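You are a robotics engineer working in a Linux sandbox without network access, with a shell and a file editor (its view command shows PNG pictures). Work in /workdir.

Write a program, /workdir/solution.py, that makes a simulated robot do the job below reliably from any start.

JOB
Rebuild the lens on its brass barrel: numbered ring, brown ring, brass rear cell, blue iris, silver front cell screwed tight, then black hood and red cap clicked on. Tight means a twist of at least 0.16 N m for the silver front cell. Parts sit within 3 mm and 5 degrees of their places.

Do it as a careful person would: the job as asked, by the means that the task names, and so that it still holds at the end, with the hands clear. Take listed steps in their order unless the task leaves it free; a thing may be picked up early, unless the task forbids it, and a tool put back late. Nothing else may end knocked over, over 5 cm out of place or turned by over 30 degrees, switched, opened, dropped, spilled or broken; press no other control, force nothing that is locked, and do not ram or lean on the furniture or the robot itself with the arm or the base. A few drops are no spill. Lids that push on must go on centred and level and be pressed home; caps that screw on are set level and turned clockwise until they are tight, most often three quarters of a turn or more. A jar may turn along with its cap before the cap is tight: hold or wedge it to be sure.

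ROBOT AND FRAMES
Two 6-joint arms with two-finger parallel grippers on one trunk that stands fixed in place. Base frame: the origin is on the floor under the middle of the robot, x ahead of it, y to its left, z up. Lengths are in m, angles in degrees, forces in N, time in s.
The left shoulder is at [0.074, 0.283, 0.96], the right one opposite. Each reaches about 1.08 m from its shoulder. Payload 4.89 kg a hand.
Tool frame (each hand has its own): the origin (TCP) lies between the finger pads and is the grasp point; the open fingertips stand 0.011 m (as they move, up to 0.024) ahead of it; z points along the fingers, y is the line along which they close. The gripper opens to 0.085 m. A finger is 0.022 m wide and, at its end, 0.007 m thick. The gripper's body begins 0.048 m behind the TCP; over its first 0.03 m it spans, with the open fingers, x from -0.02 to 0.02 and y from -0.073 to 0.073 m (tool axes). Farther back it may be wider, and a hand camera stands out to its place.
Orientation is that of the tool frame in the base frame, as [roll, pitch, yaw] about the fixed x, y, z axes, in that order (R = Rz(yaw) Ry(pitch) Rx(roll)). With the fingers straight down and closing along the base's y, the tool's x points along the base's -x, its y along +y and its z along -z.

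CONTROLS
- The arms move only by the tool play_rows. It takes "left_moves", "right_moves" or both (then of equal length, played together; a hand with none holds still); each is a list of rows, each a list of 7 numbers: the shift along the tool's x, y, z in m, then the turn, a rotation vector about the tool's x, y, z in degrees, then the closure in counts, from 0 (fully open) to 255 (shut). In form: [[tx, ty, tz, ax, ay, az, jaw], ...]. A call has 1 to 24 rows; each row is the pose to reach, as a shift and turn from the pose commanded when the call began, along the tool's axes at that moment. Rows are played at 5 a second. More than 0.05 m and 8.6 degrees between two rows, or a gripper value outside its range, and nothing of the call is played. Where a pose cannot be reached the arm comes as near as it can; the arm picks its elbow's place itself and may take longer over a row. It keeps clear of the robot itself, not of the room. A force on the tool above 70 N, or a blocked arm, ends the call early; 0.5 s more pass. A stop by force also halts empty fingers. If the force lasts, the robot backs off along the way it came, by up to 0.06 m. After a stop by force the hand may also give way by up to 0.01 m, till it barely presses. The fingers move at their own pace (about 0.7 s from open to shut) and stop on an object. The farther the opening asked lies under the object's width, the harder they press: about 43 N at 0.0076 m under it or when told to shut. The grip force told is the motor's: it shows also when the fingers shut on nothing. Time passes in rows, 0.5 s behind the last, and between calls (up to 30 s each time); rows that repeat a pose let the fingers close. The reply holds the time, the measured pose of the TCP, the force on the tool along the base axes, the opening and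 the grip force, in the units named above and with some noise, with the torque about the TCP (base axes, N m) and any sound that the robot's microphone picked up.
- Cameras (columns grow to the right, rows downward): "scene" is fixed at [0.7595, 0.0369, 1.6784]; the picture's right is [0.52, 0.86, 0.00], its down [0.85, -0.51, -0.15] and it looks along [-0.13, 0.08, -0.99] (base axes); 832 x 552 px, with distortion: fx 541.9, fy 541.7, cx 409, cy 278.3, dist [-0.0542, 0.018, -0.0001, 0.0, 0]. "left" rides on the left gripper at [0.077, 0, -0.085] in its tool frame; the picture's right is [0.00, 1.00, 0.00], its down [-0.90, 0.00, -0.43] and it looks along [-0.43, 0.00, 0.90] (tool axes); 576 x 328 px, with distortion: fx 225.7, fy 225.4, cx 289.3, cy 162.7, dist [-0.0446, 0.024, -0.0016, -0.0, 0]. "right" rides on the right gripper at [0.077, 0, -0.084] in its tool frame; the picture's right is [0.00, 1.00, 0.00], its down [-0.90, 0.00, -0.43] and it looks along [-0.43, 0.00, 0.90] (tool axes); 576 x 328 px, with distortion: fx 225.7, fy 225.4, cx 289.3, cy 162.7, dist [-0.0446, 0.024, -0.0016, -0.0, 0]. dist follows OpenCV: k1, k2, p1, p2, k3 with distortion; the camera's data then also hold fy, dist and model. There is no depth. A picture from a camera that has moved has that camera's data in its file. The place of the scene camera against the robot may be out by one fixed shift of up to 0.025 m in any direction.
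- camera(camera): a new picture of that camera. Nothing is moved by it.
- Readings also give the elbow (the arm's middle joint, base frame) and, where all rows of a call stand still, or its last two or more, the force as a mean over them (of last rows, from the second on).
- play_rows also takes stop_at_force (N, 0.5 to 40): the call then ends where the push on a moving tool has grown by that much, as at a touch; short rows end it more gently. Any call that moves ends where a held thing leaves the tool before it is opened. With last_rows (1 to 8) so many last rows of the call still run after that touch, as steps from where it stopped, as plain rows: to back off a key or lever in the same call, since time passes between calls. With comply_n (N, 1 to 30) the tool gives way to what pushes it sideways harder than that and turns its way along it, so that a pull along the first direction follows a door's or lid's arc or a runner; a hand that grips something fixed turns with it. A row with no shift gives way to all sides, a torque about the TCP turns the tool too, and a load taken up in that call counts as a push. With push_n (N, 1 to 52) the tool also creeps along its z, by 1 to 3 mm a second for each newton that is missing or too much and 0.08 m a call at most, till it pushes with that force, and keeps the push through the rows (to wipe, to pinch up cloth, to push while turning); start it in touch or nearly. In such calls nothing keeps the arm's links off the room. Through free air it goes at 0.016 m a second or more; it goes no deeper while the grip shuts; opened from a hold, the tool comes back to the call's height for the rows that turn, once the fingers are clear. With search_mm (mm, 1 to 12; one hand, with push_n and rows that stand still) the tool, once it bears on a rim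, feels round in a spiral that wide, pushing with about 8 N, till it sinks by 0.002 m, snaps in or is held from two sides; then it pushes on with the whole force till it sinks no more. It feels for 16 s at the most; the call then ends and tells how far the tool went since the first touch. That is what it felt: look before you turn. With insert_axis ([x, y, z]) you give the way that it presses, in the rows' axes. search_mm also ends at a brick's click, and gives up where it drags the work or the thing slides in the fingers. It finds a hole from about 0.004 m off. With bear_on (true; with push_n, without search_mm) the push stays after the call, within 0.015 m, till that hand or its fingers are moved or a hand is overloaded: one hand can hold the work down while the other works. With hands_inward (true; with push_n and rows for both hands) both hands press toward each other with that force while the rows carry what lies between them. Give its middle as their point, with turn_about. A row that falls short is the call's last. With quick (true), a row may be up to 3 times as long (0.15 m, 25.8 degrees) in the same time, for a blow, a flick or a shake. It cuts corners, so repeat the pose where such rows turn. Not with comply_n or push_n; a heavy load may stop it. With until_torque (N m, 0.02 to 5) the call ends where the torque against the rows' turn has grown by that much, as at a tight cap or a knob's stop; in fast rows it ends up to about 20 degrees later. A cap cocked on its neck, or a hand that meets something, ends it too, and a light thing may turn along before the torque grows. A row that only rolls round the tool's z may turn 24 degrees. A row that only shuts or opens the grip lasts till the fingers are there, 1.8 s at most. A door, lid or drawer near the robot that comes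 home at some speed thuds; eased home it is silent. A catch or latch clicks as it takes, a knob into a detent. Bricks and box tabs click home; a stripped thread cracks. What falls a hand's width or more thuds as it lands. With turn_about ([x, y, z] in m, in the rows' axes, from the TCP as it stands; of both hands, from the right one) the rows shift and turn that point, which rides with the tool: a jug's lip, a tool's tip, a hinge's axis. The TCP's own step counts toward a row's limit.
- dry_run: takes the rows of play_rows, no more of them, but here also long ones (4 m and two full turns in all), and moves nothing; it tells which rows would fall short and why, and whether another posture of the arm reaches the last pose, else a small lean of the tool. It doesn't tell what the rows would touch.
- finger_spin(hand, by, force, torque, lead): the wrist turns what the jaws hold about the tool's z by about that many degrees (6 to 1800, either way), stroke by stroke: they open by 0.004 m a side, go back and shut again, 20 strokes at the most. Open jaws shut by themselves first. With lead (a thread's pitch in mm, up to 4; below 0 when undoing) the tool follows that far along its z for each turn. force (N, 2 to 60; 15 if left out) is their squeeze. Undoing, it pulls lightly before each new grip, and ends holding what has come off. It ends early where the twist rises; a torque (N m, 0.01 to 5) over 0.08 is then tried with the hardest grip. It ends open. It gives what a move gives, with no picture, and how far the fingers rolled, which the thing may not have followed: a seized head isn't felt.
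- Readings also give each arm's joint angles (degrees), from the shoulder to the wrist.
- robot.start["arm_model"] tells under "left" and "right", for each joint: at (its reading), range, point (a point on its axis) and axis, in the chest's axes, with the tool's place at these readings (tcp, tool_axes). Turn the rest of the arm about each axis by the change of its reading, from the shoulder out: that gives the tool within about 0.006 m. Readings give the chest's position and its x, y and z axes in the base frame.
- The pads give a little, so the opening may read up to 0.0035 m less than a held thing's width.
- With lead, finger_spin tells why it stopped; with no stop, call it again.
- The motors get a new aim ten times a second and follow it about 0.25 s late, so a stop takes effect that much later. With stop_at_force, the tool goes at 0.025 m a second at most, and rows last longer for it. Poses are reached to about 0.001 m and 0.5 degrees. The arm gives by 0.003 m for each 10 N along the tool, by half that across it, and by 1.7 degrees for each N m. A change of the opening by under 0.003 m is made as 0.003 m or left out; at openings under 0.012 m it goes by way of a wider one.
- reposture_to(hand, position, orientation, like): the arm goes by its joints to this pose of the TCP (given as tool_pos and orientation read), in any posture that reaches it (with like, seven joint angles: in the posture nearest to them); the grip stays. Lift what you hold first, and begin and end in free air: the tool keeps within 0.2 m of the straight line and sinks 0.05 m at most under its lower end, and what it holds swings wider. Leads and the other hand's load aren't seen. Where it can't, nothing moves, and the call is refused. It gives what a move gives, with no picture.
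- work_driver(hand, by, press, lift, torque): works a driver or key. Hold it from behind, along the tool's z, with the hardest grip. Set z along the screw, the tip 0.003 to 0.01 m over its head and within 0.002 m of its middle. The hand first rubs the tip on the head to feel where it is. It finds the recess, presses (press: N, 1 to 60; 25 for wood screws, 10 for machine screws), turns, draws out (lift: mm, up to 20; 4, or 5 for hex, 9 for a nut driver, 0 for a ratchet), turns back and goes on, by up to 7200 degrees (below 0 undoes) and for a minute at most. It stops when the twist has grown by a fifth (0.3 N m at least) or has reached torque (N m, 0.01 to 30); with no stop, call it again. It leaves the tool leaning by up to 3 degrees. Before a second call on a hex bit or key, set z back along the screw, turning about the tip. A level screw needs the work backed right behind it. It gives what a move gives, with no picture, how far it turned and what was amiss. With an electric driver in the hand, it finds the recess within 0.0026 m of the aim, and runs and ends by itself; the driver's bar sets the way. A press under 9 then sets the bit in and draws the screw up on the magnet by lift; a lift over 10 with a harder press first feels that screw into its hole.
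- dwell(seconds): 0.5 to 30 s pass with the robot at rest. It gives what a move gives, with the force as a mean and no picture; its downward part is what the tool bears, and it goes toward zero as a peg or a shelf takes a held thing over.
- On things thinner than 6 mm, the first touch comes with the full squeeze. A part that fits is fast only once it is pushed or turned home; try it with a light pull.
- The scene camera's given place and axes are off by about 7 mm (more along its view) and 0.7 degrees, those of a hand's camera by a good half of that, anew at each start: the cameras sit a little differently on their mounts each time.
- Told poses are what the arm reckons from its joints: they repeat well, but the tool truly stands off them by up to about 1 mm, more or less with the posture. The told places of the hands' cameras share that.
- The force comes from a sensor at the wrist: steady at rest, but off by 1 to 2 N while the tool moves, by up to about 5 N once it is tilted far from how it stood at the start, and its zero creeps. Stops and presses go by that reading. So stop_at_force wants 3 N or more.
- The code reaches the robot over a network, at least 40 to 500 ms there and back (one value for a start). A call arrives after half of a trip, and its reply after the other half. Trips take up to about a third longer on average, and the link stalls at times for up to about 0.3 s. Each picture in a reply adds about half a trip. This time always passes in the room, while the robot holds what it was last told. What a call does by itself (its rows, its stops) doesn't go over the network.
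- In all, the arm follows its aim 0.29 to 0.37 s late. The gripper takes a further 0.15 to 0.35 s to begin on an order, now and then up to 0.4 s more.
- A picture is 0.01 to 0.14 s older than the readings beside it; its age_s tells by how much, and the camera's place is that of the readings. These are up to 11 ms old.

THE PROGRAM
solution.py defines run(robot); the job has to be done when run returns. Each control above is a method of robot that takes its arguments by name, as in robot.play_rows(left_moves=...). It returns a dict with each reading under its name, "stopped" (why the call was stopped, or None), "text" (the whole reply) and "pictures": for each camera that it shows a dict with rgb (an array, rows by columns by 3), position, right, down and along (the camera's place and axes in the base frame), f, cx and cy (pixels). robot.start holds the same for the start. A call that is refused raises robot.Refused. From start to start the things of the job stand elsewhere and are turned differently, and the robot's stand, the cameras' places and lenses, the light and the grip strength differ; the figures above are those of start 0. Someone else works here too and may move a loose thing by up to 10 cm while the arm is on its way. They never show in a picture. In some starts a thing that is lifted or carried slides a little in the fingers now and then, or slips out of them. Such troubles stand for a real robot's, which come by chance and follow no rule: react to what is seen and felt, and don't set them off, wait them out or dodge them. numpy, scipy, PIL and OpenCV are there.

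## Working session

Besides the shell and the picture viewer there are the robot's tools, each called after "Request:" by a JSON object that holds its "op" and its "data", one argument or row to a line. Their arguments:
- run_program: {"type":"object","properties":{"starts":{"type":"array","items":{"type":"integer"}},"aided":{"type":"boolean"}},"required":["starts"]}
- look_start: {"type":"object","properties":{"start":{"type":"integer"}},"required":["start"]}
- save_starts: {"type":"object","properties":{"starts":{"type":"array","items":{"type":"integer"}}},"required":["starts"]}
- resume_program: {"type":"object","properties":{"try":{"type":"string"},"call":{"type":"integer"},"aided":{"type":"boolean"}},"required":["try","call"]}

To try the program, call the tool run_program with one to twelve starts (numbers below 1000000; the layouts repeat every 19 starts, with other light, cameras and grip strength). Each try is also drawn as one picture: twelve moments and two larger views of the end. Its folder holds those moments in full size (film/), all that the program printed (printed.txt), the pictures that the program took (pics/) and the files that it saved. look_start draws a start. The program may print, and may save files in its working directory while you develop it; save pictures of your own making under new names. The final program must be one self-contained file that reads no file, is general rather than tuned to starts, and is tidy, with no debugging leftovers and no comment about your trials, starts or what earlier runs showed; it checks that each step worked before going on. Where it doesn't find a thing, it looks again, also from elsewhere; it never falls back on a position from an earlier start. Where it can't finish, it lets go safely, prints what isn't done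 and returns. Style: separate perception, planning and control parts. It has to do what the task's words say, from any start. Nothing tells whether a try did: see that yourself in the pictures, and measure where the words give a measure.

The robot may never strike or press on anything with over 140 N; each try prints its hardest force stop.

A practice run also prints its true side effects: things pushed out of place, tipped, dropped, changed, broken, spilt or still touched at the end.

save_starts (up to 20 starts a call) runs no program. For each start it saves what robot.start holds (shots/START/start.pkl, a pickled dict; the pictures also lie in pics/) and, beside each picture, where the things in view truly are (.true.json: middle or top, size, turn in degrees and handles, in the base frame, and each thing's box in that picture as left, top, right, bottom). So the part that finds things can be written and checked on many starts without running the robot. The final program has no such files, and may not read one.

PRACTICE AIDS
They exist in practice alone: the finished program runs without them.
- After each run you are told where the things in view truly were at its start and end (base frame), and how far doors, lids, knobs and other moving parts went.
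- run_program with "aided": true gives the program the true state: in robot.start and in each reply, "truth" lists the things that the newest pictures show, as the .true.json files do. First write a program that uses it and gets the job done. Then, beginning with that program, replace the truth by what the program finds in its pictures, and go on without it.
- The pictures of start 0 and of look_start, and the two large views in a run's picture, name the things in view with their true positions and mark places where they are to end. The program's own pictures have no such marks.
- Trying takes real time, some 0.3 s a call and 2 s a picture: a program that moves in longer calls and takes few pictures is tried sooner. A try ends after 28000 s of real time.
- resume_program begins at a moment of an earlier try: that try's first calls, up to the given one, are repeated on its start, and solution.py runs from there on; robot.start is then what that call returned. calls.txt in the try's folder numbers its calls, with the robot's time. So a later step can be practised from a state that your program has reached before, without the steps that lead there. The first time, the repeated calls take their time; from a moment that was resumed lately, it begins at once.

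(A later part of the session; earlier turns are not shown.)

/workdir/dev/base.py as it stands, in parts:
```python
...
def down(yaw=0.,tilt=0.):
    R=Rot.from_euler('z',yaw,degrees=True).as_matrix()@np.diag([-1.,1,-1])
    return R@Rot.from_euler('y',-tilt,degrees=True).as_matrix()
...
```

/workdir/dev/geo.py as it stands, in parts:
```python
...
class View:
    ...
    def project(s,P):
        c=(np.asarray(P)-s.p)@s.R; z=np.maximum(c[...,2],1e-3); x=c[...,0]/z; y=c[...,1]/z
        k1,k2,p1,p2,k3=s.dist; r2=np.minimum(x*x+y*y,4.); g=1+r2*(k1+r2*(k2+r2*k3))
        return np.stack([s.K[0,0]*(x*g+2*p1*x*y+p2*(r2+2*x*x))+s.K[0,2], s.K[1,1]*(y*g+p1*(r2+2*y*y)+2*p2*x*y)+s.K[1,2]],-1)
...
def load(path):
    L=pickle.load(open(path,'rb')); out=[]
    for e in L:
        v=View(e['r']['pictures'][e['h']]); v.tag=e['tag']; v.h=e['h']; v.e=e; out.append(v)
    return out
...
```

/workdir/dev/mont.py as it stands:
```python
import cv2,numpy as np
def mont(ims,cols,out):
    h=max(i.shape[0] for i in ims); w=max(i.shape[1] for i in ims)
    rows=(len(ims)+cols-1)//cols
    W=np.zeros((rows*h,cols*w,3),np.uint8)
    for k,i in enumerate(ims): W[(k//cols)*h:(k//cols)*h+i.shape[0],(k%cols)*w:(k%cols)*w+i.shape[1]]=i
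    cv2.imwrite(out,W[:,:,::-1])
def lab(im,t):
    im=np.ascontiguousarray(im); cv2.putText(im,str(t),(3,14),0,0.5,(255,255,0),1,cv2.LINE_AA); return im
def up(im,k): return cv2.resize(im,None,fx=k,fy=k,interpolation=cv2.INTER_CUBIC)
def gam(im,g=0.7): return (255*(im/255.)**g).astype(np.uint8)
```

```bash
cd /workdir; python3 - <<'EOF'
import sys,json; sys.path.insert(0,'dev')
from mont import *; from geo import *
names=['numbered aperture ring','brown focus ring','brass rear cell','blue iris','silver front cell','short black hood','red slip cap']
for s in (0,19,38,4,23,42):
    T={t['name']:t for t in json.load(open(f'shots/{s}/pics/000_scene.true.json'))['things']}
    print(s,[T[n]['centre'][:2] for n in names])
ims=[]
for n in names:
  for cam in ('scene','left'):
    for s in range(20,56,1):
        d=pickle.load(open(f'shots/{s}/start.pkl','rb')); T={t['name']:t for t in json.load(open(f'shots/{s}/pics/000_{cam}.true.json'))['things']}
        if n not in T: ims.append(np.zeros((48,48,3),np.uint8)); continue
        b=T[n]['box']; u,w=(b[0]+b[2])//2,(b[1]+b[3])//2
        ims.append(cv2.copyMakeBorder(d['pictures'][cam]['rgb'],100,100,100,100,0)[w+76:w+124,u+76:u+124])
mont(ims,36,'/tmp/a.png')
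EOF
```

```text
0 [[0.711, 0.03], [0.872, 0.069], [0.898, -0.02], [0.546, 0.147], [0.643, 0.249], [0.802, -0.058], [0.745, 0.222]]
19 [[0.711, 0.03], [0.872, 0.069], [0.898, -0.02], [0.546, 0.147], [0.643, 0.249], [0.802, -0.058], [0.745, 0.222]]
38 [[0.711, 0.03], [0.872, 0.068], [0.898, -0.02], [0.546, 0.147], [0.643, 0.248], [0.802, -0.058], [0.745, 0.222]]
4 [[0.744, 0.082], [0.811, 0.009], [1.05, -0.131], [0.66, 0.143], [0.705, 0.255], [0.952, 0.066], [0.806, 0.233]]
23 [[0.744, 0.082], [0.811, 0.009], [1.05, -0.13], [0.66, 0.143], [0.705, 0.256], [0.952, 0.066], [0.806, 0.233]]
42 [[0.744, 0.082], [0.811, 0.009], [1.05, -0.13], [0.66, 0.143], [0.705, 0.256], [0.952, 0.066], [0.806, 0.233]]Traceback (most recent call last):
  File "<stdin>", line 13, in <module>
KeyError: 'box'
```

View /tmp/a.png

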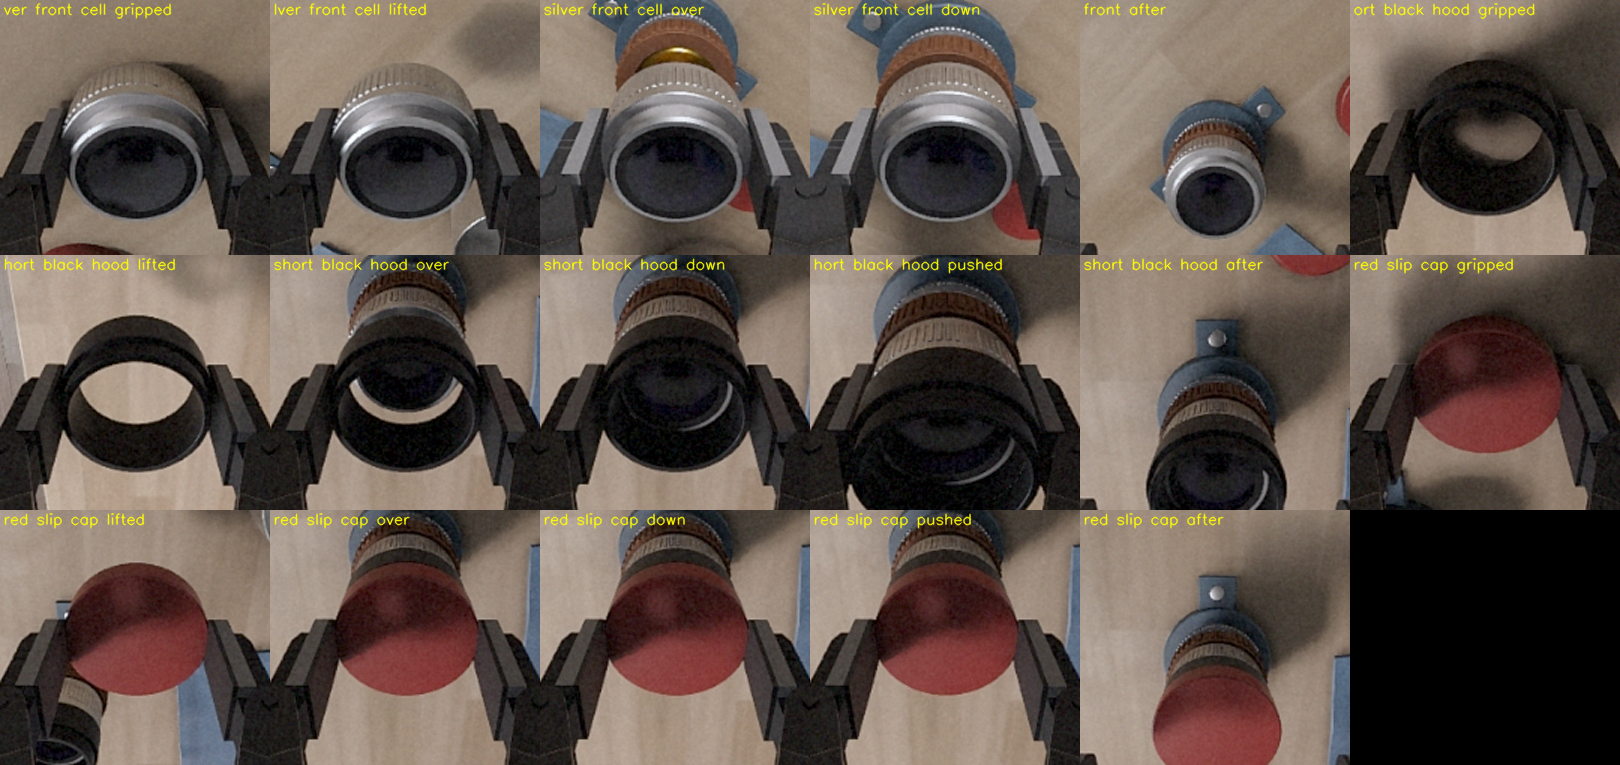

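```bash
cd /workdir; python3 - <<'EOF'
import sys,json; sys.path.insert(0,'dev')
from mont import *; from geo import *
names=['numbered aperture ring','brown focus ring','brass rear cell','blue iris','silver front cell','short black hood','red slip cap']
ims=[]
D={s:pickle.load(open(f'shots/{s}/start.pkl','rb')) for s in range(20,56)}
for n in names:
  for cam in ('scene','left'):
    for s in range(20,56,1):
        d=D[s]; T={t['name']:t for t in json.load(open(f'shots/{s}/pics/000_{cam}.true.json'))['things']}
        if n not in T or 'box' not in T[n]: ims.append(np.zeros((48,48,3),np.uint8)); continue
        b=T[n]['box']; u,w=(b[0]+b[2])//2,(b[1]+b[3])//2
        ims.append(cv2.copyMakeBorder(d['pictures'][cam]['rgb'],100,100,100,100,0)[w+76:w+124,u+76:u+124])
mont(ims,36,'/tmp/b.png')
print(set((d['pictures'][c]['rgb'].shape,c) for d in D.values() for c in d['pictures']))
print([ (round(d['pictures']['left']['f']),round(d['pictures']['scene']['f'])) for d in D.values()][:12])
EOF
```

```text
{((328, 576, 3), 'left'), ((552, 832, 3), 'scene'), ((328, 576, 3), 'right')}
[(226, 564), (226, 508), (226, 568), (226, 484), (226, 532), (226, 546), (226, 666), (226, 533), (226, 698), (226, 704), (226, 546), (226, 704)]
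```

View /tmp/b.png

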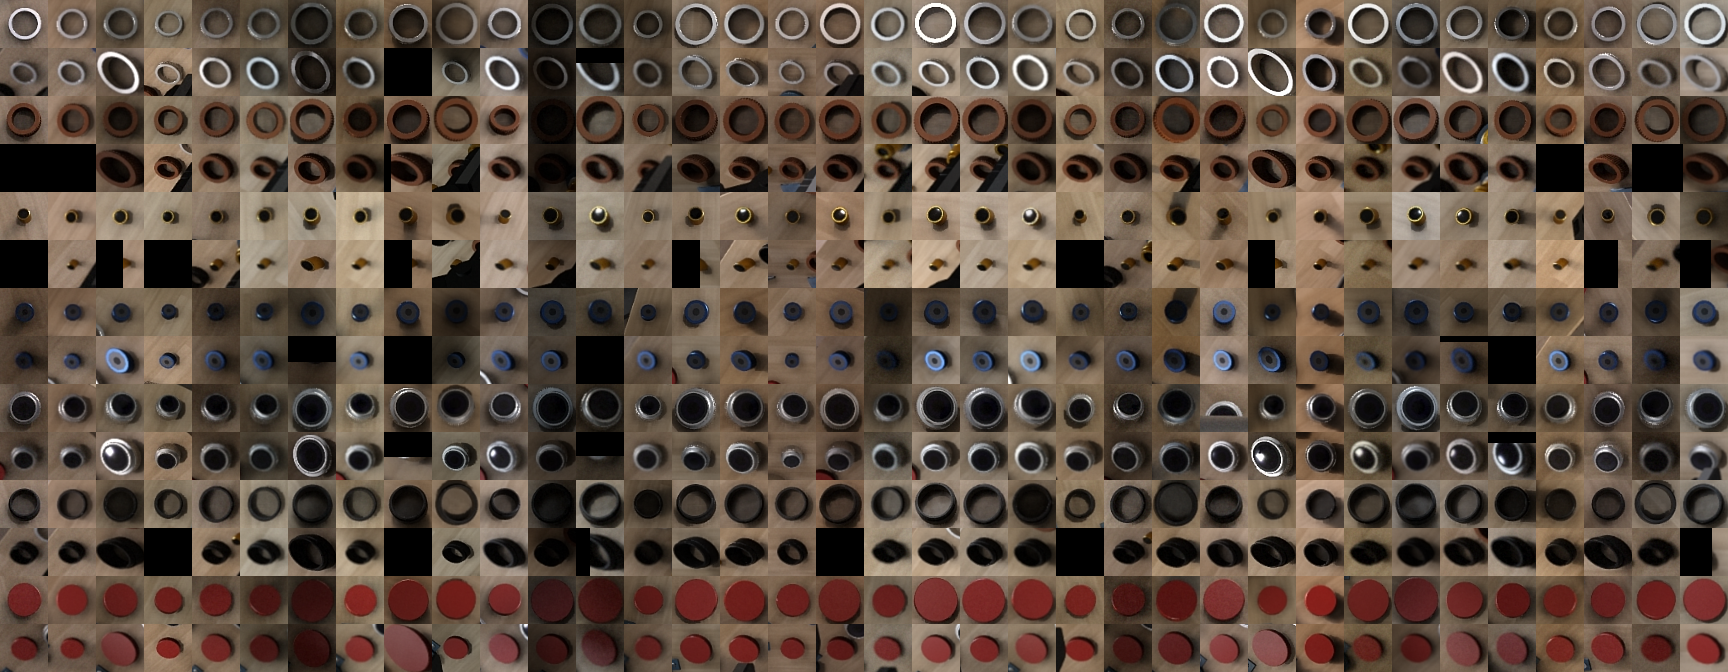

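```bash
cd /workdir; cat > dev/stat1.py <<'EOF'
import sys,json; sys.path.insert(0,'dev')
from mont import *; from geo import *
S={'numbered aperture ring':(12,[22.2,27.2],(23.2,26.2),(0,18)),'brown focus ring':(20,[20.3,27.8],(21.5,26.5),(0,17)),'brass rear cell':(19,[9.4,11],(9.7,10.9),(0,7.5)),
'blue iris':(14,[11.3,15.4],(12,14.8),(0,10)),'silver front cell':(30.5,[19.3,22],(20,21.6),(0,17)),'short black hood':(24,[25],(23.6,24.9),(0,20)),'red slip cap':(11.4,[27.7],(15,26),(0,15)),'barrel':(59.5,[11.4,16],(12.4,15.4),(0,9.5))}
def feat(rgb):
    l=np.log(rgb+12.); return np.stack([l.mean(-1),l[...,0]-l[...,1],l[...,1]-l[...,2]],-1)
def rect(v,c,span,z,cell,img):
    g=np.arange(-round(span/cell),round(span/cell)+1)*cell
    P=np.stack(np.broadcast_arrays(c[0]+g[None,:],c[1]+g[:,None],z),-1); uv=v.project(P).astype(np.float32)
    return cv2.remap(img,uv[...,0],uv[...,1],cv2.INTER_LINEAR,borderMode=cv2.BORDER_REPLICATE),g
def ringscore(im,radii,cell):
    gx=cv2.Sobel(im,5,1,0)/8; gy=cv2.Sobel(im,5,0,1)/8
    xx=(gx*gx).sum(2); yy=(gy*gy).sum(2); xy=(gx*gy).sum(2); den=xx+yy+.03**2
    n=int(max(radii)/cell)+3; k=np.arange(-n,n+1); X,Y=np.meshgrid(k,k); r=np.hypot(X,Y); th=2*np.arctan2(Y,X)
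    w=0
    for R in radii: u=np.exp(-.5*((r-R/cell)/.6)**2); w=w+u/u.sum()/len(radii)
    return cv2.filter2D((xx-yy)/den,-1,(w*np.cos(th)).astype(np.float32),borderType=0)+cv2.filter2D(2*xy/den,-1,(w*np.sin(th)).astype(np.float32),borderType=0)
def wood(v):
    f=feat(cv2.blur(v.img,(5,5))[::4,::4]).reshape(-1,3); m=(f[:,1]>.03)&(f[:,1]<.4)&(f[:,2]>.03)&(f[:,2]<.5)&(f[:,0]>3.8)
    f=f[m]; return np.median(f[f[:,0]>=np.median(f[:,0])],0)
if __name__=='__main__':
  rows=[]
  for s in range(57):
    d=pickle.load(open(f'shots/{s}/start.pkl','rb'))
    for cam in ('scene','left','right'):
        v=View(d['pictures'][cam]); T={t['name']:t for t in json.load(open(f'shots/{s}/pics/000_{cam}.true.json'))['things']}
        L=np.log(cv2.GaussianBlur(v.img,(0,0),.6)+12); F=feat(v.img); W=wood(v)
        for n,(h,radii,face,core) in S.items():
            if n not in T or 'box' not in T[n]: continue
            b=T[n]['box']; r=v.ray([(b[0]+b[2])/2,(b[1]+b[3])/2])[0]; c=v.p+r*(.74+h/2000-v.p[2])/r[2]
            if b[0]<3 or b[1]<3 or b[2]>v.img.shape[1]-3 or b[3]>v.img.shape[0]-3: continue
            if cam!='scene' and (b[3]>200 or -r[2]/np.linalg.norm(r)<.7): continue
            im,g=rect(v,c,.06,.74+h/1000,.001,L); sc=ringscore(im,np.array(radii)/1000,.001)[52:69,52:69]
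            i,j=np.unravel_index(sc.argmax(),sc.shape); c=c[:2]+[g[j+52],g[i+52]]
            f,g=rect(v,c,.05,.74+h/1000,.0005,F); R=np.hypot(*np.meshgrid(g,g))*1000
            z=lambda a,b: np.median(f[(R>=a)&(R<=b)],0)
            rows.append((s,cam,n,sc.max(),z(*face),z(*core),z(max(radii)+8,max(radii)+20),W))
  pickle.dump(rows,open('/tmp/rows.pkl','wb'))
  np.set_printoptions(precision=2,suppress=True,linewidth=200)
  q=lambda a: ' '.join(str(c) for c in np.percentile(np.array(a),[1,50,99],axis=0).T)
  print('wood',q([r[7] for r in rows]),' sur-wood',q([r[6]-r[7] for r in rows]))
  for n in list(S)[:7]:
    for sc in (True,False):
        R=[r for r in rows if r[2]==n and (r[1]=='scene')==sc]
        if R: print(n[:8],'S' if sc else 'H',len(R),np.percentile([r[3] for r in R],[0,5,50]),'\n   face-sur',q([r[4]-r[6] for r in R]),'core-sur',q([r[5]-r[6] for r in R]),'\n   face-wood',q([r[4]-r[7] for r in R]))
EOF
python3 dev/stat1.py
```

```text
wood [4.61 4.86 5.17] [0.05 0.13 0.2 ] [0.07 0.14 0.23]  sur-wood [-1.05 -0.19  0.18] [-0.02  0.02  0.09] [-0.03  0.03  0.13]
numbered S 57 [0.78 0.81 0.94] 
   face-sur [-0.19  0.35  0.71] [-0.17 -0.12 -0.09] [-0.23 -0.17 -0.11] core-sur [-1.29 -0.36 -0.11] [-0.05 -0.01  0.01] [-0.08 -0.03  0.01] 
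   face-wood [-0.72  0.08  0.66] [-0.16 -0.1  -0.06] [-0.2  -0.13 -0.08]
numbered H 91 [0.55 0.66 0.86] 
   face-sur [-0.42  0.21  0.86] [-0.18 -0.12 -0.06] [-0.23 -0.16 -0.09] core-sur [-1.59 -0.43 -0.16] [-0.08 -0.01  0.02] [-0.1  -0.03  0.01] 
   face-wood [-1.07 -0.07  0.71] [-0.16 -0.1  -0.05] [-0.19 -0.12 -0.04]
brown fo S 57 [0.81 0.82 0.88] 
   face-sur [-0.69 -0.51 -0.38] [0.25 0.28 0.33] [0.07 0.13 0.18] core-sur [-1.32 -0.65 -0.36] [-0.05 -0.    0.04] [-0.11 -0.02  0.01] 
   face-wood [-1.6  -0.57 -0.44] [0.25 0.3  0.36] [0.08 0.15 0.21]
brown fo H 27 [0.55 0.71 0.82] 
   face-sur [-0.79 -0.51 -0.37] [0.21 0.28 0.33] [0.04 0.12 0.17] core-sur [-1.82 -1.09 -0.47] [-0.05  0.04  0.14] [-0.1  -0.03  0.04] 
   face-wood [-1.7  -0.78 -0.48] [0.23 0.31 0.37] [0.05 0.17 0.23]
brass re S 57 [0.65 0.69 0.81] 
   face-sur [-0.74 -0.31  0.11] [-0.03  0.04  0.07] [0.02 0.18 0.28] core-sur [-2.   -1.64 -0.58] [-0.1  -0.03  0.04] [-0.14 -0.06  0.12] 
   face-wood [-0.81 -0.24  0.35] [-0.06  0.04  0.11] [-0.01  0.19  0.3 ]
brass re H 15 [0.69 0.71 0.83] 
   face-sur [-0.59 -0.4  -0.2 ] [0.   0.02 0.08] [0.02 0.09 0.19] core-sur [-1.94 -1.45 -0.98] [-0.09  0.    0.04] [-0.1   0.01  0.09] 
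   face-wood [-0.94 -0.5  -0.11] [0.02 0.04 0.12] [0.02 0.12 0.23]
blue iri S 57 [0.65 0.67 0.79] 
   face-sur [-1.23 -0.71 -0.3 ] [-0.39 -0.32 -0.18] [-0.59 -0.51 -0.38] core-sur [-1.28 -0.72 -0.31] [-0.23 -0.16 -0.13] [-0.37 -0.26 -0.21] 
   face-wood [-1.66 -1.09 -0.38] [-0.39 -0.28 -0.13] [-0.55 -0.46 -0.31]
blue iri H 93 [0.57 0.66 0.75] 
   face-sur [-1.27 -0.57  0.44] [-0.41 -0.27 -0.1 ] [-0.63 -0.44 -0.27] core-sur [-1.32 -0.69  0.21] [-0.27 -0.16 -0.13] [-0.41 -0.26 -0.19] 
   face-wood [-1.68 -1.    0.35] [-0.41 -0.24 -0.04] [-0.55 -0.4  -0.18]
silver f S 57 [0.19 0.79 0.83] 
   face-sur [-0.51 -0.07  0.33] [-0.15 -0.12 -0.07] [-0.23 -0.17 -0.1 ] core-sur [-1.64 -1.32 -0.56] [-0.15 -0.09 -0.05] [-0.4  -0.29 -0.17] 
   face-wood [-0.99 -0.45 -0.1 ] [-0.14 -0.1  -0.06] [-0.2  -0.13 -0.08]
silver f H 63 [0.66 0.7  0.81] 
   face-sur [-0.46  0.1   0.81] [-0.18 -0.11 -0.06] [-0.24 -0.15 -0.08] core-sur [-1.58 -1.14 -0.46] [-0.15 -0.1  -0.04] [-0.36 -0.24 -0.15] 
   face-wood [-0.93 -0.19  0.51] [-0.14 -0.1  -0.04] [-0.18 -0.12 -0.03]
short bl S 57 [0.81 0.83 0.91] 
   face-sur [-1.31 -0.95 -0.63] [-0.09 -0.04  0.  ] [-0.15 -0.08 -0.02] core-sur [-1.55 -0.66 -0.37] [-0.08 -0.02  0.  ] [-0.13 -0.04 -0.01] 
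   face-wood [-1.76 -0.96 -0.56] [-0.09 -0.04  0.01] [-0.13 -0.07 -0.  ]
short bl H 36 [0.71 0.76 0.87] 
   face-sur [-1.37 -1.03 -0.74] [-0.09 -0.02 -0.  ] [-0.13 -0.05 -0.02] core-sur [-2.19 -0.84 -0.52] [-0.09 -0.03  0.02] [-0.13 -0.07 -0.01] 
   face-wood [-1.82 -1.22 -0.83] [-0.06 -0.01  0.01] [-0.07 -0.02  0.02]
red slip S 57 [0.76 0.82 0.9 ] 
   face-sur [-0.72 -0.57 -0.36] [0.56 0.8  0.95] [-0.15 -0.12 -0.08] core-sur [-0.73 -0.57 -0.35] [0.56 0.8  0.96] [-0.16 -0.13 -0.08] 
   face-wood [-1.42 -0.8  -0.52] [0.57 0.83 1.03] [-0.15 -0.08 -0.01]
red slip H 79 [0.73 0.79 0.86] 
   face-sur [-0.75 -0.54 -0.04] [0.27 0.75 0.97] [-0.17 -0.12 -0.08] core-sur [-0.76 -0.55 -0.04] [0.28 0.76 0.98] [-0.17 -0.12 -0.09] 
   face-wood [-1.47 -0.75 -0.11] [0.28 0.79 1.02] [-0.16 -0.07  0.01]
```

```bash
mkdir -p /workdir/src; cd /workdir; cat > src/a_model.py <<'EOF'
"""Rebuild a lens on its brass barrel.

The arm that reaches the barrel best calibrates its camera on it and fits the
parts with its fingers straight down.  What lies beyond its reach is first
fetched nearer.  Lengths are in m and angles in degrees.
"""
from dataclasses import dataclass, replace

import cv2
import numpy as np
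from scipy.optimize import least_squares
from scipy.spatial.transform import Rotation

MM = 0.001
UP = np.array([0.0, 0.0, 1.0])
BENCH_Z = 0.74  # nominal height of the bench; the real one is felt for


# ---------------------------------------------------------------------------
# The things of the job
# ---------------------------------------------------------------------------

@dataclass(frozen=True)
class Rim:
    """A circular edge, and the arc of it that shows (0 faces the camera); mm."""
    radius: float
    height: float
    arc: tuple = (-180, 180)


@dataclass(frozen=True)
class Zone:
    """A flat ring (mm) and the bounds of its colour against the wood around."""
    inner: float
    outer: float
    height: float
    light: tuple = (-9, 9)
    red: tuple = (-9, 9)
    yellow: tuple = (-9, 9)


@dataclass(frozen=True)
class Shape:
    """A round thing standing upright; the first `top_rims` rims lie in its top."""
    name: str
    radius: float
    height: float
    rims: tuple
    top_rims: int
    zones: tuple


@dataclass(frozen=True)
class Part:
    """A shape and how it goes on; heights are those of its foot over the bench."""
    shape: Shape
    rest: float            # where it comes to rest when merely set on
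    seat: float            # where it ends
    grip_above: float      # the fingertips stay so far over its foot
    fixing: str = "loose"  # or "screw", "click"
    press_gap: float = 0   # opening at which the fingertips bear on its top

    @property
    def name(self):
        return self.shape.name


FAR, NEAR = (95, 265), (-55, 55)
GREY = dict(red=(-0.24, -0.03), yellow=(-0.30, -0.04))

BARREL = Shape(
    "brass barrel", 36 * MM, 60 * MM,
    (Rim(11.48, 58.8), Rim(15.85, 59.9, (115, 245)), Rim(27.0, 19.4, (-70, 70))), 1,
    (Zone(0, 9, 59, light=(-9, -0.3)),
     Zone(12.5, 15, 60, red=(-0.15, 0.25), yellow=(0.15, 9)),
     Zone(29.5, 34, 12, red=(-9, -0.12), yellow=(-9, -0.12))))

PARTS = (
    Part(Shape("numbered ring", 28 * MM, 12 * MM,
               (Rim(22.2, 12), Rim(27.3, 12, FAR)), 2,
               (Zone(23.2, 26.2, 12, **GREY),
                Zone(0, 16, 12, red=(-0.15, 0.08), yellow=(-0.14, 0.1)))),
         rest=20 * MM, seat=20 * MM, grip_above=1 * MM, press_gap=46 * MM),
    Part(Shape("brown ring", 28 * MM, 20 * MM,
               (Rim(20.3, 20), Rim(27.9, 20, FAR), Rim(28.1, 0.6, NEAR)), 2,
               (Zone(21.5, 26.5, 20, red=(0.1, 0.45), yellow=(-0.02, 0.3)),)),
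         rest=32 * MM, seat=32 * MM, grip_above=2 * MM, press_gap=42 * MM),
    Part(Shape("brass rear cell", 11 * MM, 19 * MM,
               (Rim(9.4, 19), Rim(11.2, 0.8, NEAR)), 1,
               (Zone(9.9, 10.9, 18.5, red=(-0.08, 0.25), yellow=(0.0, 9)),
                Zone(0, 7.5, 19, red=(-0.2, 0.1), yellow=(-0.3, 0.15)))),
         rest=52 * MM, seat=52 * MM, grip_above=9.5 * MM, press_gap=17 * MM),
    Part(Shape("blue iris", 15.5 * MM, 14 * MM,
               (Rim(11.3, 14.3), Rim(15.5, 13.4, FAR), Rim(4.7, 14.3), Rim(15.3, 0.4, NEAR)), 2,
               (Zone(12, 14.8, 14, red=(-9, -0.08), yellow=(-9, -0.24)),)),
         rest=60 * MM, seat=60 * MM, grip_above=1.5 * MM, press_gap=22 * MM),
    Part(Shape("silver front cell", 26 * MM, 30.5 * MM,
               (Rim(19.3, 30.6),), 1,
               (Zone(20, 21.6, 30.3, **GREY),
                Zone(0, 17, 30.5, red=(-0.22, 0.0), yellow=(-0.5, -0.1)))),
         rest=55 * MM, seat=52 * MM, grip_above=2 * MM, fixing="screw", press_gap=39 * MM),
    Part(Shape("black hood", 27.3 * MM, 24 * MM,
               (Rim(25.0, 23.8, FAR), Rim(27.1, 0.3, (-70, 70))), 1,
               (Zone(23.7, 24.7, 24, light=(-9, -0.45), red=(-0.16, 0.05), yellow=(-0.2, 0.05)),)),
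         rest=75.5 * MM, seat=74.3 * MM, grip_above=2 * MM, fixing="click", press_gap=42 * MM),
    Part(Shape("red cap", 27.8 * MM, 11.4 * MM,
               (Rim(27.7, 11.1, FAR), Rim(27.7, 0.2, (-70, 70))), 1,
               (Zone(0, 25, 11.4, red=(0.2, 9), yellow=(-0.25, -0.02)),)),
         rest=92 * MM, seat=90.5 * MM, grip_above=1 * MM, fixing="click", press_gap=42 * MM),
)


EOF
cat > src/b_perception.py <<'EOF'
# ---------------------------------------------------------------------------
# Perception
# ---------------------------------------------------------------------------

def remap(image, pixels):
    """Bilinear samples of an image at an array (a, b, 2) of pixels."""
    return cv2.remap(image, pixels.astype(np.float32), None, cv2.INTER_LINEAR,
                     borderMode=cv2.BORDER_REPLICATE)


def circle(radius, height, angles):
    """Points of level circles about the z axis."""
    return np.stack(np.broadcast_arrays(radius * np.cos(angles), radius * np.sin(angles), height), -1)


class View:
    """A picture with its camera.  `mount` shifts and turns the camera in its own axes."""

    def __init__(self, picture, mount=np.zeros(6)):
        u, _, vt = np.linalg.svd(np.column_stack([picture[k] for k in ("right", "down", "along")]))
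        self.told = np.array(picture["position"], float), u @ vt
        self.focal = np.array([picture["f"], picture.get("fy", picture["f"])])
        self.middle = np.array([picture["cx"], picture["cy"]])
        self.dist = np.array(picture.get("dist", np.zeros(5)), float)
        self.size = np.array(picture["rgb"].shape[1::-1])
        self.log = np.log(cv2.GaussianBlur(picture["rgb"].astype(np.float32), (0, 0), 0.6) + 12)
        red, green, blue = cv2.split(self.log)
        self.tone = cv2.merge([(red + green + blue) / 3, red - green, green - blue])
        self.wood = self._wood_tone()
        self.remount(mount)

    def _wood_tone(self):
        tones = cv2.blur(self.tone, (5, 5))[::4, ::4].reshape(-1, 3)
        warm = tones[(tones[:, 0] > 3.8) & (np.abs(tones[:, 1:] - 0.22) < 0.19).all(1)]
        if len(warm) < 50:
            return np.median(tones, 0)
        return np.median(warm[warm[:, 0] >= np.median(warm[:, 0])], 0)

    def remount(self, mount):
        position, axes = self.told
        self.position = position + axes @ mount[:3]
        self.axes = axes @ Rotation.from_rotvec(mount[3:]).as_matrix()

    def project(self, points):
        local = (points - self.position) @ self.axes
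        x, y = (np.clip(local[..., i] / np.maximum(local[..., 2], 1e-3), -2, 2) for i in (0, 1))
        k1, k2, p1, p2, k3 = self.dist
        r2 = x * x + y * y
        gain = 1 + r2 * (k1 + r2 * (k2 + r2 * k3))
        bent = np.stack([x * gain + 2 * p1 * x * y + p2 * (r2 + 2 * x * x),
                         y * gain + 2 * p2 * x * y + p1 * (r2 + 2 * y * y)], -1)
        return bent * self.focal + self.middle

    def shows(self, pixels):
        return ((pixels >= 1) & (pixels <= self.size - 2)).all(-1)

    def bearing(self, point):
        """The direction from a point to the camera, seen from above (radians)."""
        return np.arctan2(self.position[1] - point[1], self.position[0] - point[0])

    def tones(self, foot, inner, outer, height):
        """The tones (light, red, yellow) on a level ring round an upright axis."""
        ring = circle(np.linspace(inner, outer, 5)[:, None], height, np.radians(np.arange(0, 360, 7.5)))
        pixels = self.project(foot + ring)
        return remap(self.tone, pixels)[self.shows(pixels)]


@dataclass
class Sighting:
    """Where a thing's foot is, how its axis leans and how well its rims match (0 to 1)."""
    foot: np.ndarray
    lean: float
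    match: float


def rim_points(shape, bearing, spacing=5):
    """Points on the rims that show from a bearing, and points just beyond them: (2, n, 3)."""
    arcs = [(rim, bearing + np.radians(np.arange(*rim.arc, spacing))) for rim in shape.rims]
    return np.array([np.concatenate([circle(rim.radius, rim.height, angles + step) for rim, angles in arcs])
                     for step in (0, 0.01)]) * MM


def find_edges(view, curve, reach):
    """The strongest edges within `reach` px across a curve: places, normals and strengths."""
    along = curve[1] - curve[0]
    along /= np.linalg.norm(along, axis=1, keepdims=True) + 1e-9
    across = along[:, ::-1] * [-1, 1]
    offsets = np.arange(-reach - 1, reach + 1.01, 0.25)
    lines = curve[0][:, None] + offsets[:, None] * across[:, None]
    profile = sum(np.exp(remap(view.log, lines + k * along[:, None]) / 2) for k in (-1, 0, 1)) / 3
    slope = cv2.GaussianBlur(np.linalg.norm(profile[:, 4:] - profile[:, :-4], axis=2), (5, 1), 1)
    offsets = offsets[2:-2]
    best = np.argmax(slope * np.exp(-0.5 * (offsets / reach) ** 2), 1).clip(1, len(offsets) - 2)
    before, peak, after = (slope[np.arange(len(best)), best + k] for k in (-1, 0, 1))
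    shift = (0.5 * (before - after) / np.minimum(before - 2 * peak + after, -1e-6)).clip(-1, 1)
    places = curve[0] + (offsets[best] + 0.25 * shift)[:, None] * across
    return places, across, np.minimum(peak / 0.5, 1) * view.shows(places)


def fit_curves(views, curves, spread, reaches=(3, 2, 1.5)):
    """Find the x, near zero within `spread`, that lays curves(x) on the edges of the views."""
    spread = np.asarray(spread, float)
    scaled = np.zeros(len(spread))

    def misses(values):
        return np.concatenate([((curve[0] - places) * across).sum(1)
                               for curve, (places, across, _) in zip(curves(values * spread), edges)])

    for reach in reaches:
        edges = [find_edges(view, curve, reach) for view, curve in zip(views, curves(scaled * spread))]
        weights = np.concatenate([edge[2] for edge in edges])
        scaled = least_squares(lambda values: np.r_[misses(values) * weights, 0.3 * values], scaled,
                               loss="cauchy", f_scale=0.15 * reach, max_nfev=10).x
    return scaled * spread, float(np.mean(weights * (np.abs(misses(scaled)) < 0.8)))


def fit_shape(view, shape, foot, spread=(5 * MM, 5 * MM, 0), lean=0):
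    """Refine the place of a thing; `spread` and `lean` tell how far it may be off."""
    points = rim_points(shape, view.bearing(foot))
    middle = UP * shape.height / 2

    def curves(x):
        turn = Rotation.from_rotvec([x[3], x[4], 0]).as_matrix()
        return [view.project(foot + x[:3] + middle + (points - middle) @ turn.T)]

    x, match = fit_curves([view], curves, [*spread, np.radians(lean), np.radians(lean)])
    return Sighting(foot + x[:3], float(np.degrees(np.hypot(x[3], x[4]))), match)


def has_colours(view, shape, foot):
    """Whether the colours at a place are those of the shape."""
    around = view.tones(foot, shape.radius + 8 * MM, shape.radius + 22 * MM, shape.height)
    if len(around) < 60:
        return False
    wooden = around[(np.abs(around[:, 1:] - view.wood[1:]) < 0.12).all(1) & (around[:, 0] > 3.4)]
    wood = np.median(wooden, 0) if len(wooden) > 40 else view.wood
    for zone in shape.zones:
        tones = view.tones(foot, zone.inner * MM, zone.outer * MM, zone.height * MM)
        if len(tones) < 120:
            return False
        low, high = np.transpose([zone.light, zone.red, zone.yellow])
        tone = np.median(tones, 0) - wood
        if ((tone < low) | (tone > high)).any():
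            return False
    return True


def circle_peaks(view, shape, centre, span, count):
    """Places within `span` of `centre`, level with it, where edges run round like the top rims."""
    rims = shape.rims[:shape.top_rims]
    top = centre + UP * rims[0].height * MM
    cell = np.clip(np.linalg.norm(top - view.position) / view.focal[0], 0.6 * MM, 1.2 * MM)
    radii = [rim.radius * MM / cell for rim in rims]
    margin = int(max(radii)) + 3
    steps = np.arange(-int(span / cell) - margin, int(span / cell) + margin + 1) * cell
    grid = np.stack(np.broadcast_arrays(steps[None], steps[:, None], 0.0), -1)
    pixels = view.project(top + grid)
    plan = remap(view.log, pixels)
    dx, dy = (cv2.Sobel(plan, cv2.CV_32F, *order) / 8 for order in ((1, 0), (0, 1)))
    xx, yy, xy = (dx * dx).sum(2), (dy * dy).sum(2), (dx * dy).sum(2)
    scale = (view.shows(pixels) / (xx + yy + 0.025 ** 2)).astype(np.float32)
    y, x = np.mgrid[-margin:margin + 1, -margin:margin + 1]
    rings = [np.exp(-0.5 * ((np.hypot(x, y) - radius) / 0.6) ** 2) for radius in radii]
    kernel = np.mean([ring / ring.sum() for ring in rings], 0) * np.exp(2j * np.arctan2(y, x))
    score = (cv2.filter2D((xx - yy) * scale, -1, kernel.real)
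             + cv2.filter2D(2 * xy * scale, -1, kernel.imag))
    score[np.linalg.norm(grid, axis=2) > span] = 0
    rows, columns = np.nonzero((score > 0.3) & (score >= cv2.dilate(score, np.ones((5, 5)))))
    order = np.argsort(-score[rows, columns])[:count]
    return [(float(score[i, j]), centre + grid[i, j]) for i, j in zip(rows[order], columns[order])]


def find_shape(view, shape, centre, span, lifts=(0,), spread=(5 * MM, 5 * MM, 0), not_at=None):
    """The best sighting of a shape round `centre`, with its foot at one of `lifts` over it."""
    peaks = [peak for lift in lifts for peak in circle_peaks(view, shape, centre + UP * lift, span, 40)]
    peaks = [(score, foot) for score, foot in sorted(peaks, key=lambda peak: -peak[0])
             if (not_at is None or np.linalg.norm((foot - not_at)[:2]) > 50 * MM)
             and has_colours(view, shape, foot)]
    fits = [(score, fit_shape(view, shape, foot, spread)) for score, foot in peaks[:4]]
    fits = [(score + seen.match, seen) for score, seen in fits if seen.match > 0.45 and score + seen.match > 1.05]
    return max(fits, key=lambda fit: fit[0])[1] if fits else None


def calibrate(views, foot):
    """From views of the barrel: its foot, the camera's mount and how well they fit."""
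    models, feet = [], []
    for view in views:
        seen = find_shape(view, BARREL, foot, 20 * MM, spread=(5 * MM,) * 3)
        if seen:
            models.append((view, rim_points(BARREL, view.bearing(foot))))
            feet.append(seen.foot)
    if len(models) < 4:
        return foot, np.zeros(6), 0.0
    targets = [view.project(place + points[0]) for (view, points), place in zip(models, feet)]
    spread = np.array([20 * MM] * 2 + [4 * MM, 4 * MM, 7 * MM] + [np.radians(0.5)] * 3)

    def curves(x):
        for view, _ in models:
            view.remount(x[2:])
        return [view.project(foot + [x[0], x[1], 0] + points) for view, points in models]

    def rough_misses(values):
        misses = [(curve[0] - target).ravel() for curve, target in zip(curves(values * spread), targets)]
        return np.concatenate(misses + [values])

    rough = least_squares(rough_misses, np.zeros(8), loss="soft_l1").x * spread
    fine, match = fit_curves([view for view, _ in models], lambda x: curves(rough + x), spread)
    x = rough + fine
    return foot + [x[0], x[1], 0], x[2:], match


def clutter(view, points, hidden=()):
    """Per point of the bench: 1 where it isn't bare wood, 0 where it is, NaN where it doesn't show.

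    `hidden` lists clouds of points whose outlines cover the view.
    """
    tone = cv2.GaussianBlur(view.tone, (0, 0), 1.2)
    slope = np.hypot(*(cv2.Sobel(tone[..., 0], cv2.CV_32F, *order) / 8 for order in ((1, 0), (0, 1))))
    tint = np.abs(tone[..., 1:] - view.wood[1:] - [0.02, 0.03]).max(2)
    busy = ((slope > 0.07) | (tint > 0.13) | (tone[..., 0] < 3.3)).astype(np.float32)
    for cloud in hidden:
        cv2.fillConvexPoly(busy, cv2.convexHull(np.round(view.project(cloud)).astype(np.int32)), np.nan)
    pixels = view.project(points)
    column, row = np.moveaxis(np.clip(np.round(pixels), 0, view.size - 1).astype(int), -1, 0)
    return np.where(view.shows(pixels), busy[row, column], np.nan)


EOF
cat > dev/t_start.py <<'EOF'
import sys,json,pickle,time; sys.path.insert(0,'dev')
exec(open('src/a_model.py').read()+open('src/b_perception.py').read())
names=['numbered aperture ring','brown focus ring','brass rear cell','blue iris','silver front cell','short black hood','red slip cap']
t0=time.time(); bad=0; M={}
for s in range(int(sys.argv[1]),int(sys.argv[2])):
    d=pickle.load(open(f'shots/{s}/start.pkl','rb')); v=View(d['pictures']['scene'])
    T={t['name']:t for t in json.load(open(f'shots/{s}/pics/000_scene.true.json'))['things']}
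    c=np.array([.75,0,.74]); b=find_shape(v,BARREL,c,.5); E=[]
    R=[find_shape(v,p.shape,c,.5,not_at=b and b.foot) for p in PARTS]
    E=np.array([(r.foot[:2]-T[n]['centre'][:2]) if r and n in T else [np.nan]*2 for r,n in zip(R,names)]); m=np.nanmedian(E,0)
    msg=[(p.name,'none' if r is None else 'wrong') for p,r,e in zip(PARTS,R,E) if r is None or not np.linalg.norm(e-m)<.012]
    for p,r in zip(PARTS,R):
        if r: M.setdefault(p.name,[]).append(r.match)
    if s<19 or msg or not b: print(s,b and (np.round(b.foot[:2]-m,3).tolist(),round(b.match,2)),np.round(m,3),msg)
print({k:np.round(np.percentile(v,[0,50]),2).tolist() for k,v in M.items()},time.time()-t0)
EOF
python3 dev/t_start.py 0 57
```

```text
0 ([0.786, 0.114], 0.95) [-0.003  0.019] []
1 ([0.785, 0.042], 0.9) [0.023 0.004] []
2 ([0.784, 0.042], 0.84) [ 0.003 -0.016] []
3 ([0.678, 0.075], 0.95) [-0.012 -0.01 ] [('brass rear cell', 'wrong')]
4 ([0.855, 0.113], 0.86) [-0.01   0.005] []
5 ([0.714, -0.029], 0.9) [0.017 0.005] []
6 ([0.75, 0.005], 0.87) [-0.016  0.002] []
7 ([0.644, 0.042], 0.97) [0.006 0.014] []
8 ([0.713, 0.041], 0.81) [-0.011  0.022] []
9 ([0.643, 0.042], 0.92) [-0.002 -0.016] []
10 ([0.785, 0.042], 0.9) [-0.012  0.007] []
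11 ([0.715, -0.029], 0.86) [0.001 0.012] []
12 ([0.715, -0.029], 0.67) [ 0.018 -0.02 ] []
13 ([0.643, 0.043], 0.75) [-0.021  0.012] []
14 ([0.713, -0.03], 0.85) [-0.011  0.007] []
15 ([0.735, 0.026], 0.77) [-0.029  0.   ] []
16 ([0.786, 0.043], 0.68) [-0.007  0.024] []
17 ([0.785, -0.024], 0.94) [-0.019 -0.014] []
18 ([0.857, 0.113], 0.7) [-0.005  0.019] []
24 ([0.715, -0.03], 0.88) [ 0.014 -0.001] [('brass rear cell', 'none')]
25 ([0.748, 0.006], 0.94) [0.015 0.024] [('numbered ring', 'wrong')]
27 ([0.717, 0.04], 0.82) [ 0. -0.] [('brass rear cell', 'wrong')]
41 ([0.68, 0.075], 0.67) [-0.014  0.032] [('brass rear cell', 'wrong')]
44 ([0.749, 0.007], 0.75) [ 0.025 -0.003] [('blue iris', 'none')]
45 ([0.644, 0.043], 0.94) [-0.003 -0.018] [('silver front cell', 'none')]
{'numbered ring': [0.75, 0.97], 'brown ring': [0.76, 0.92], 'brass rear cell': [0.48, 0.73], 'blue iris': [0.49, 0.77], 'silver front cell': [0.61, 1.0], 'black hood': [0.63, 0.87], 'red cap': [0.65, 0.9]} 103.84678387641907
```

```bash
cd /workdir; python3 - <<'EOF'
import sys,json,pickle,time; sys.path.insert(0,'dev')
from mont import *
exec(open('src/a_model.py').read()+open('src/b_perception.py').read())
names=['numbered aperture ring','brown focus ring','brass rear cell','blue iris','silver front cell','short black hood','red slip cap']
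ims=[]
for s,k in [(3,2),(24,2),(25,0),(27,2),(41,2),(44,3),(45,4)]:
    d=pickle.load(open(f'shots/{s}/start.pkl','rb')); v=View(d['pictures']['scene']); rgb=cv2.copyMakeBorder(d['pictures']['scene']['rgb'],50,50,50,50,0)
    T={t['name']:t for t in json.load(open(f'shots/{s}/pics/000_scene.true.json'))['things']}
    c=np.array([.75,0,.74]); b=find_shape(v,BARREL,c,.5); sh=PARTS[k].shape
    r=find_shape(v,sh,c,.5,not_at=b.foot); bx=T[names[k]]['box']; u,w=(bx[0]+bx[2])//2,(bx[1]+bx[3])//2
    ims.append(lab(up(rgb[w+25:w+75,u+25:u+75],4),f'{s} true'))
    if r: u,w=v.project(r.foot+UP*sh.height/2).astype(int); ims.append(lab(up(rgb[w+25:w+75,u+25:u+75],4),f'{s} found {r.match:.2f}'))
    for sc,f in circle_peaks(v,sh,np.r_[T[names[k]]['centre'][:2],.74],.045,1): print(s,round(sc,2),has_colours(v,sh,f),round(fit_shape(v,sh,f).match,2),[np.round(np.median(v.tones(f,z.inner*MM,z.outer*MM,z.height*MM),0)-np.median(v.tones(f,sh.radius+.008,sh.radius+.022,sh.height),0),2) for z in sh.zones], r and np.round(r.foot,2))
mont(ims,6,'/tmp/b.png')
EOF
```

```text
3 0.8 True 0.61 [array([-0.06,  0.  ,  0.16], dtype=float32), array([-1.17, -0.07, -0.08], dtype=float32)] [0.52 0.1  0.74]
24 0.95 True 0.41 [array([-0.37,  0.04,  0.16], dtype=float32), array([-1.67, -0.06, -0.08], dtype=float32)] None
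25 0.87 True 0.89 [array([ 0.19, -0.13, -0.18], dtype=float32), array([-0.19, -0.03, -0.05], dtype=float32)] [ 0.78 -0.12  0.74]
27 0.96 True 0.43 [array([-0.35,  0.04,  0.19], dtype=float32), array([-1.75, -0.04, -0.08], dtype=float32)] [0.58 0.02 0.74]
41 0.77 True 0.45 [array([ 0.02, -0.03,  0.03], dtype=float32), array([-0.19, -0.08, -0.12], dtype=float32)] [0.51 0.14 0.74]
44 0.77 True 0.35 [array([-1.26, -0.32, -0.55], dtype=float32)] None
45 0.39 True 0.46 [array([-0.01, -0.06, -0.07], dtype=float32), array([-0.26, -0.04, -0.08], dtype=float32)] None
```

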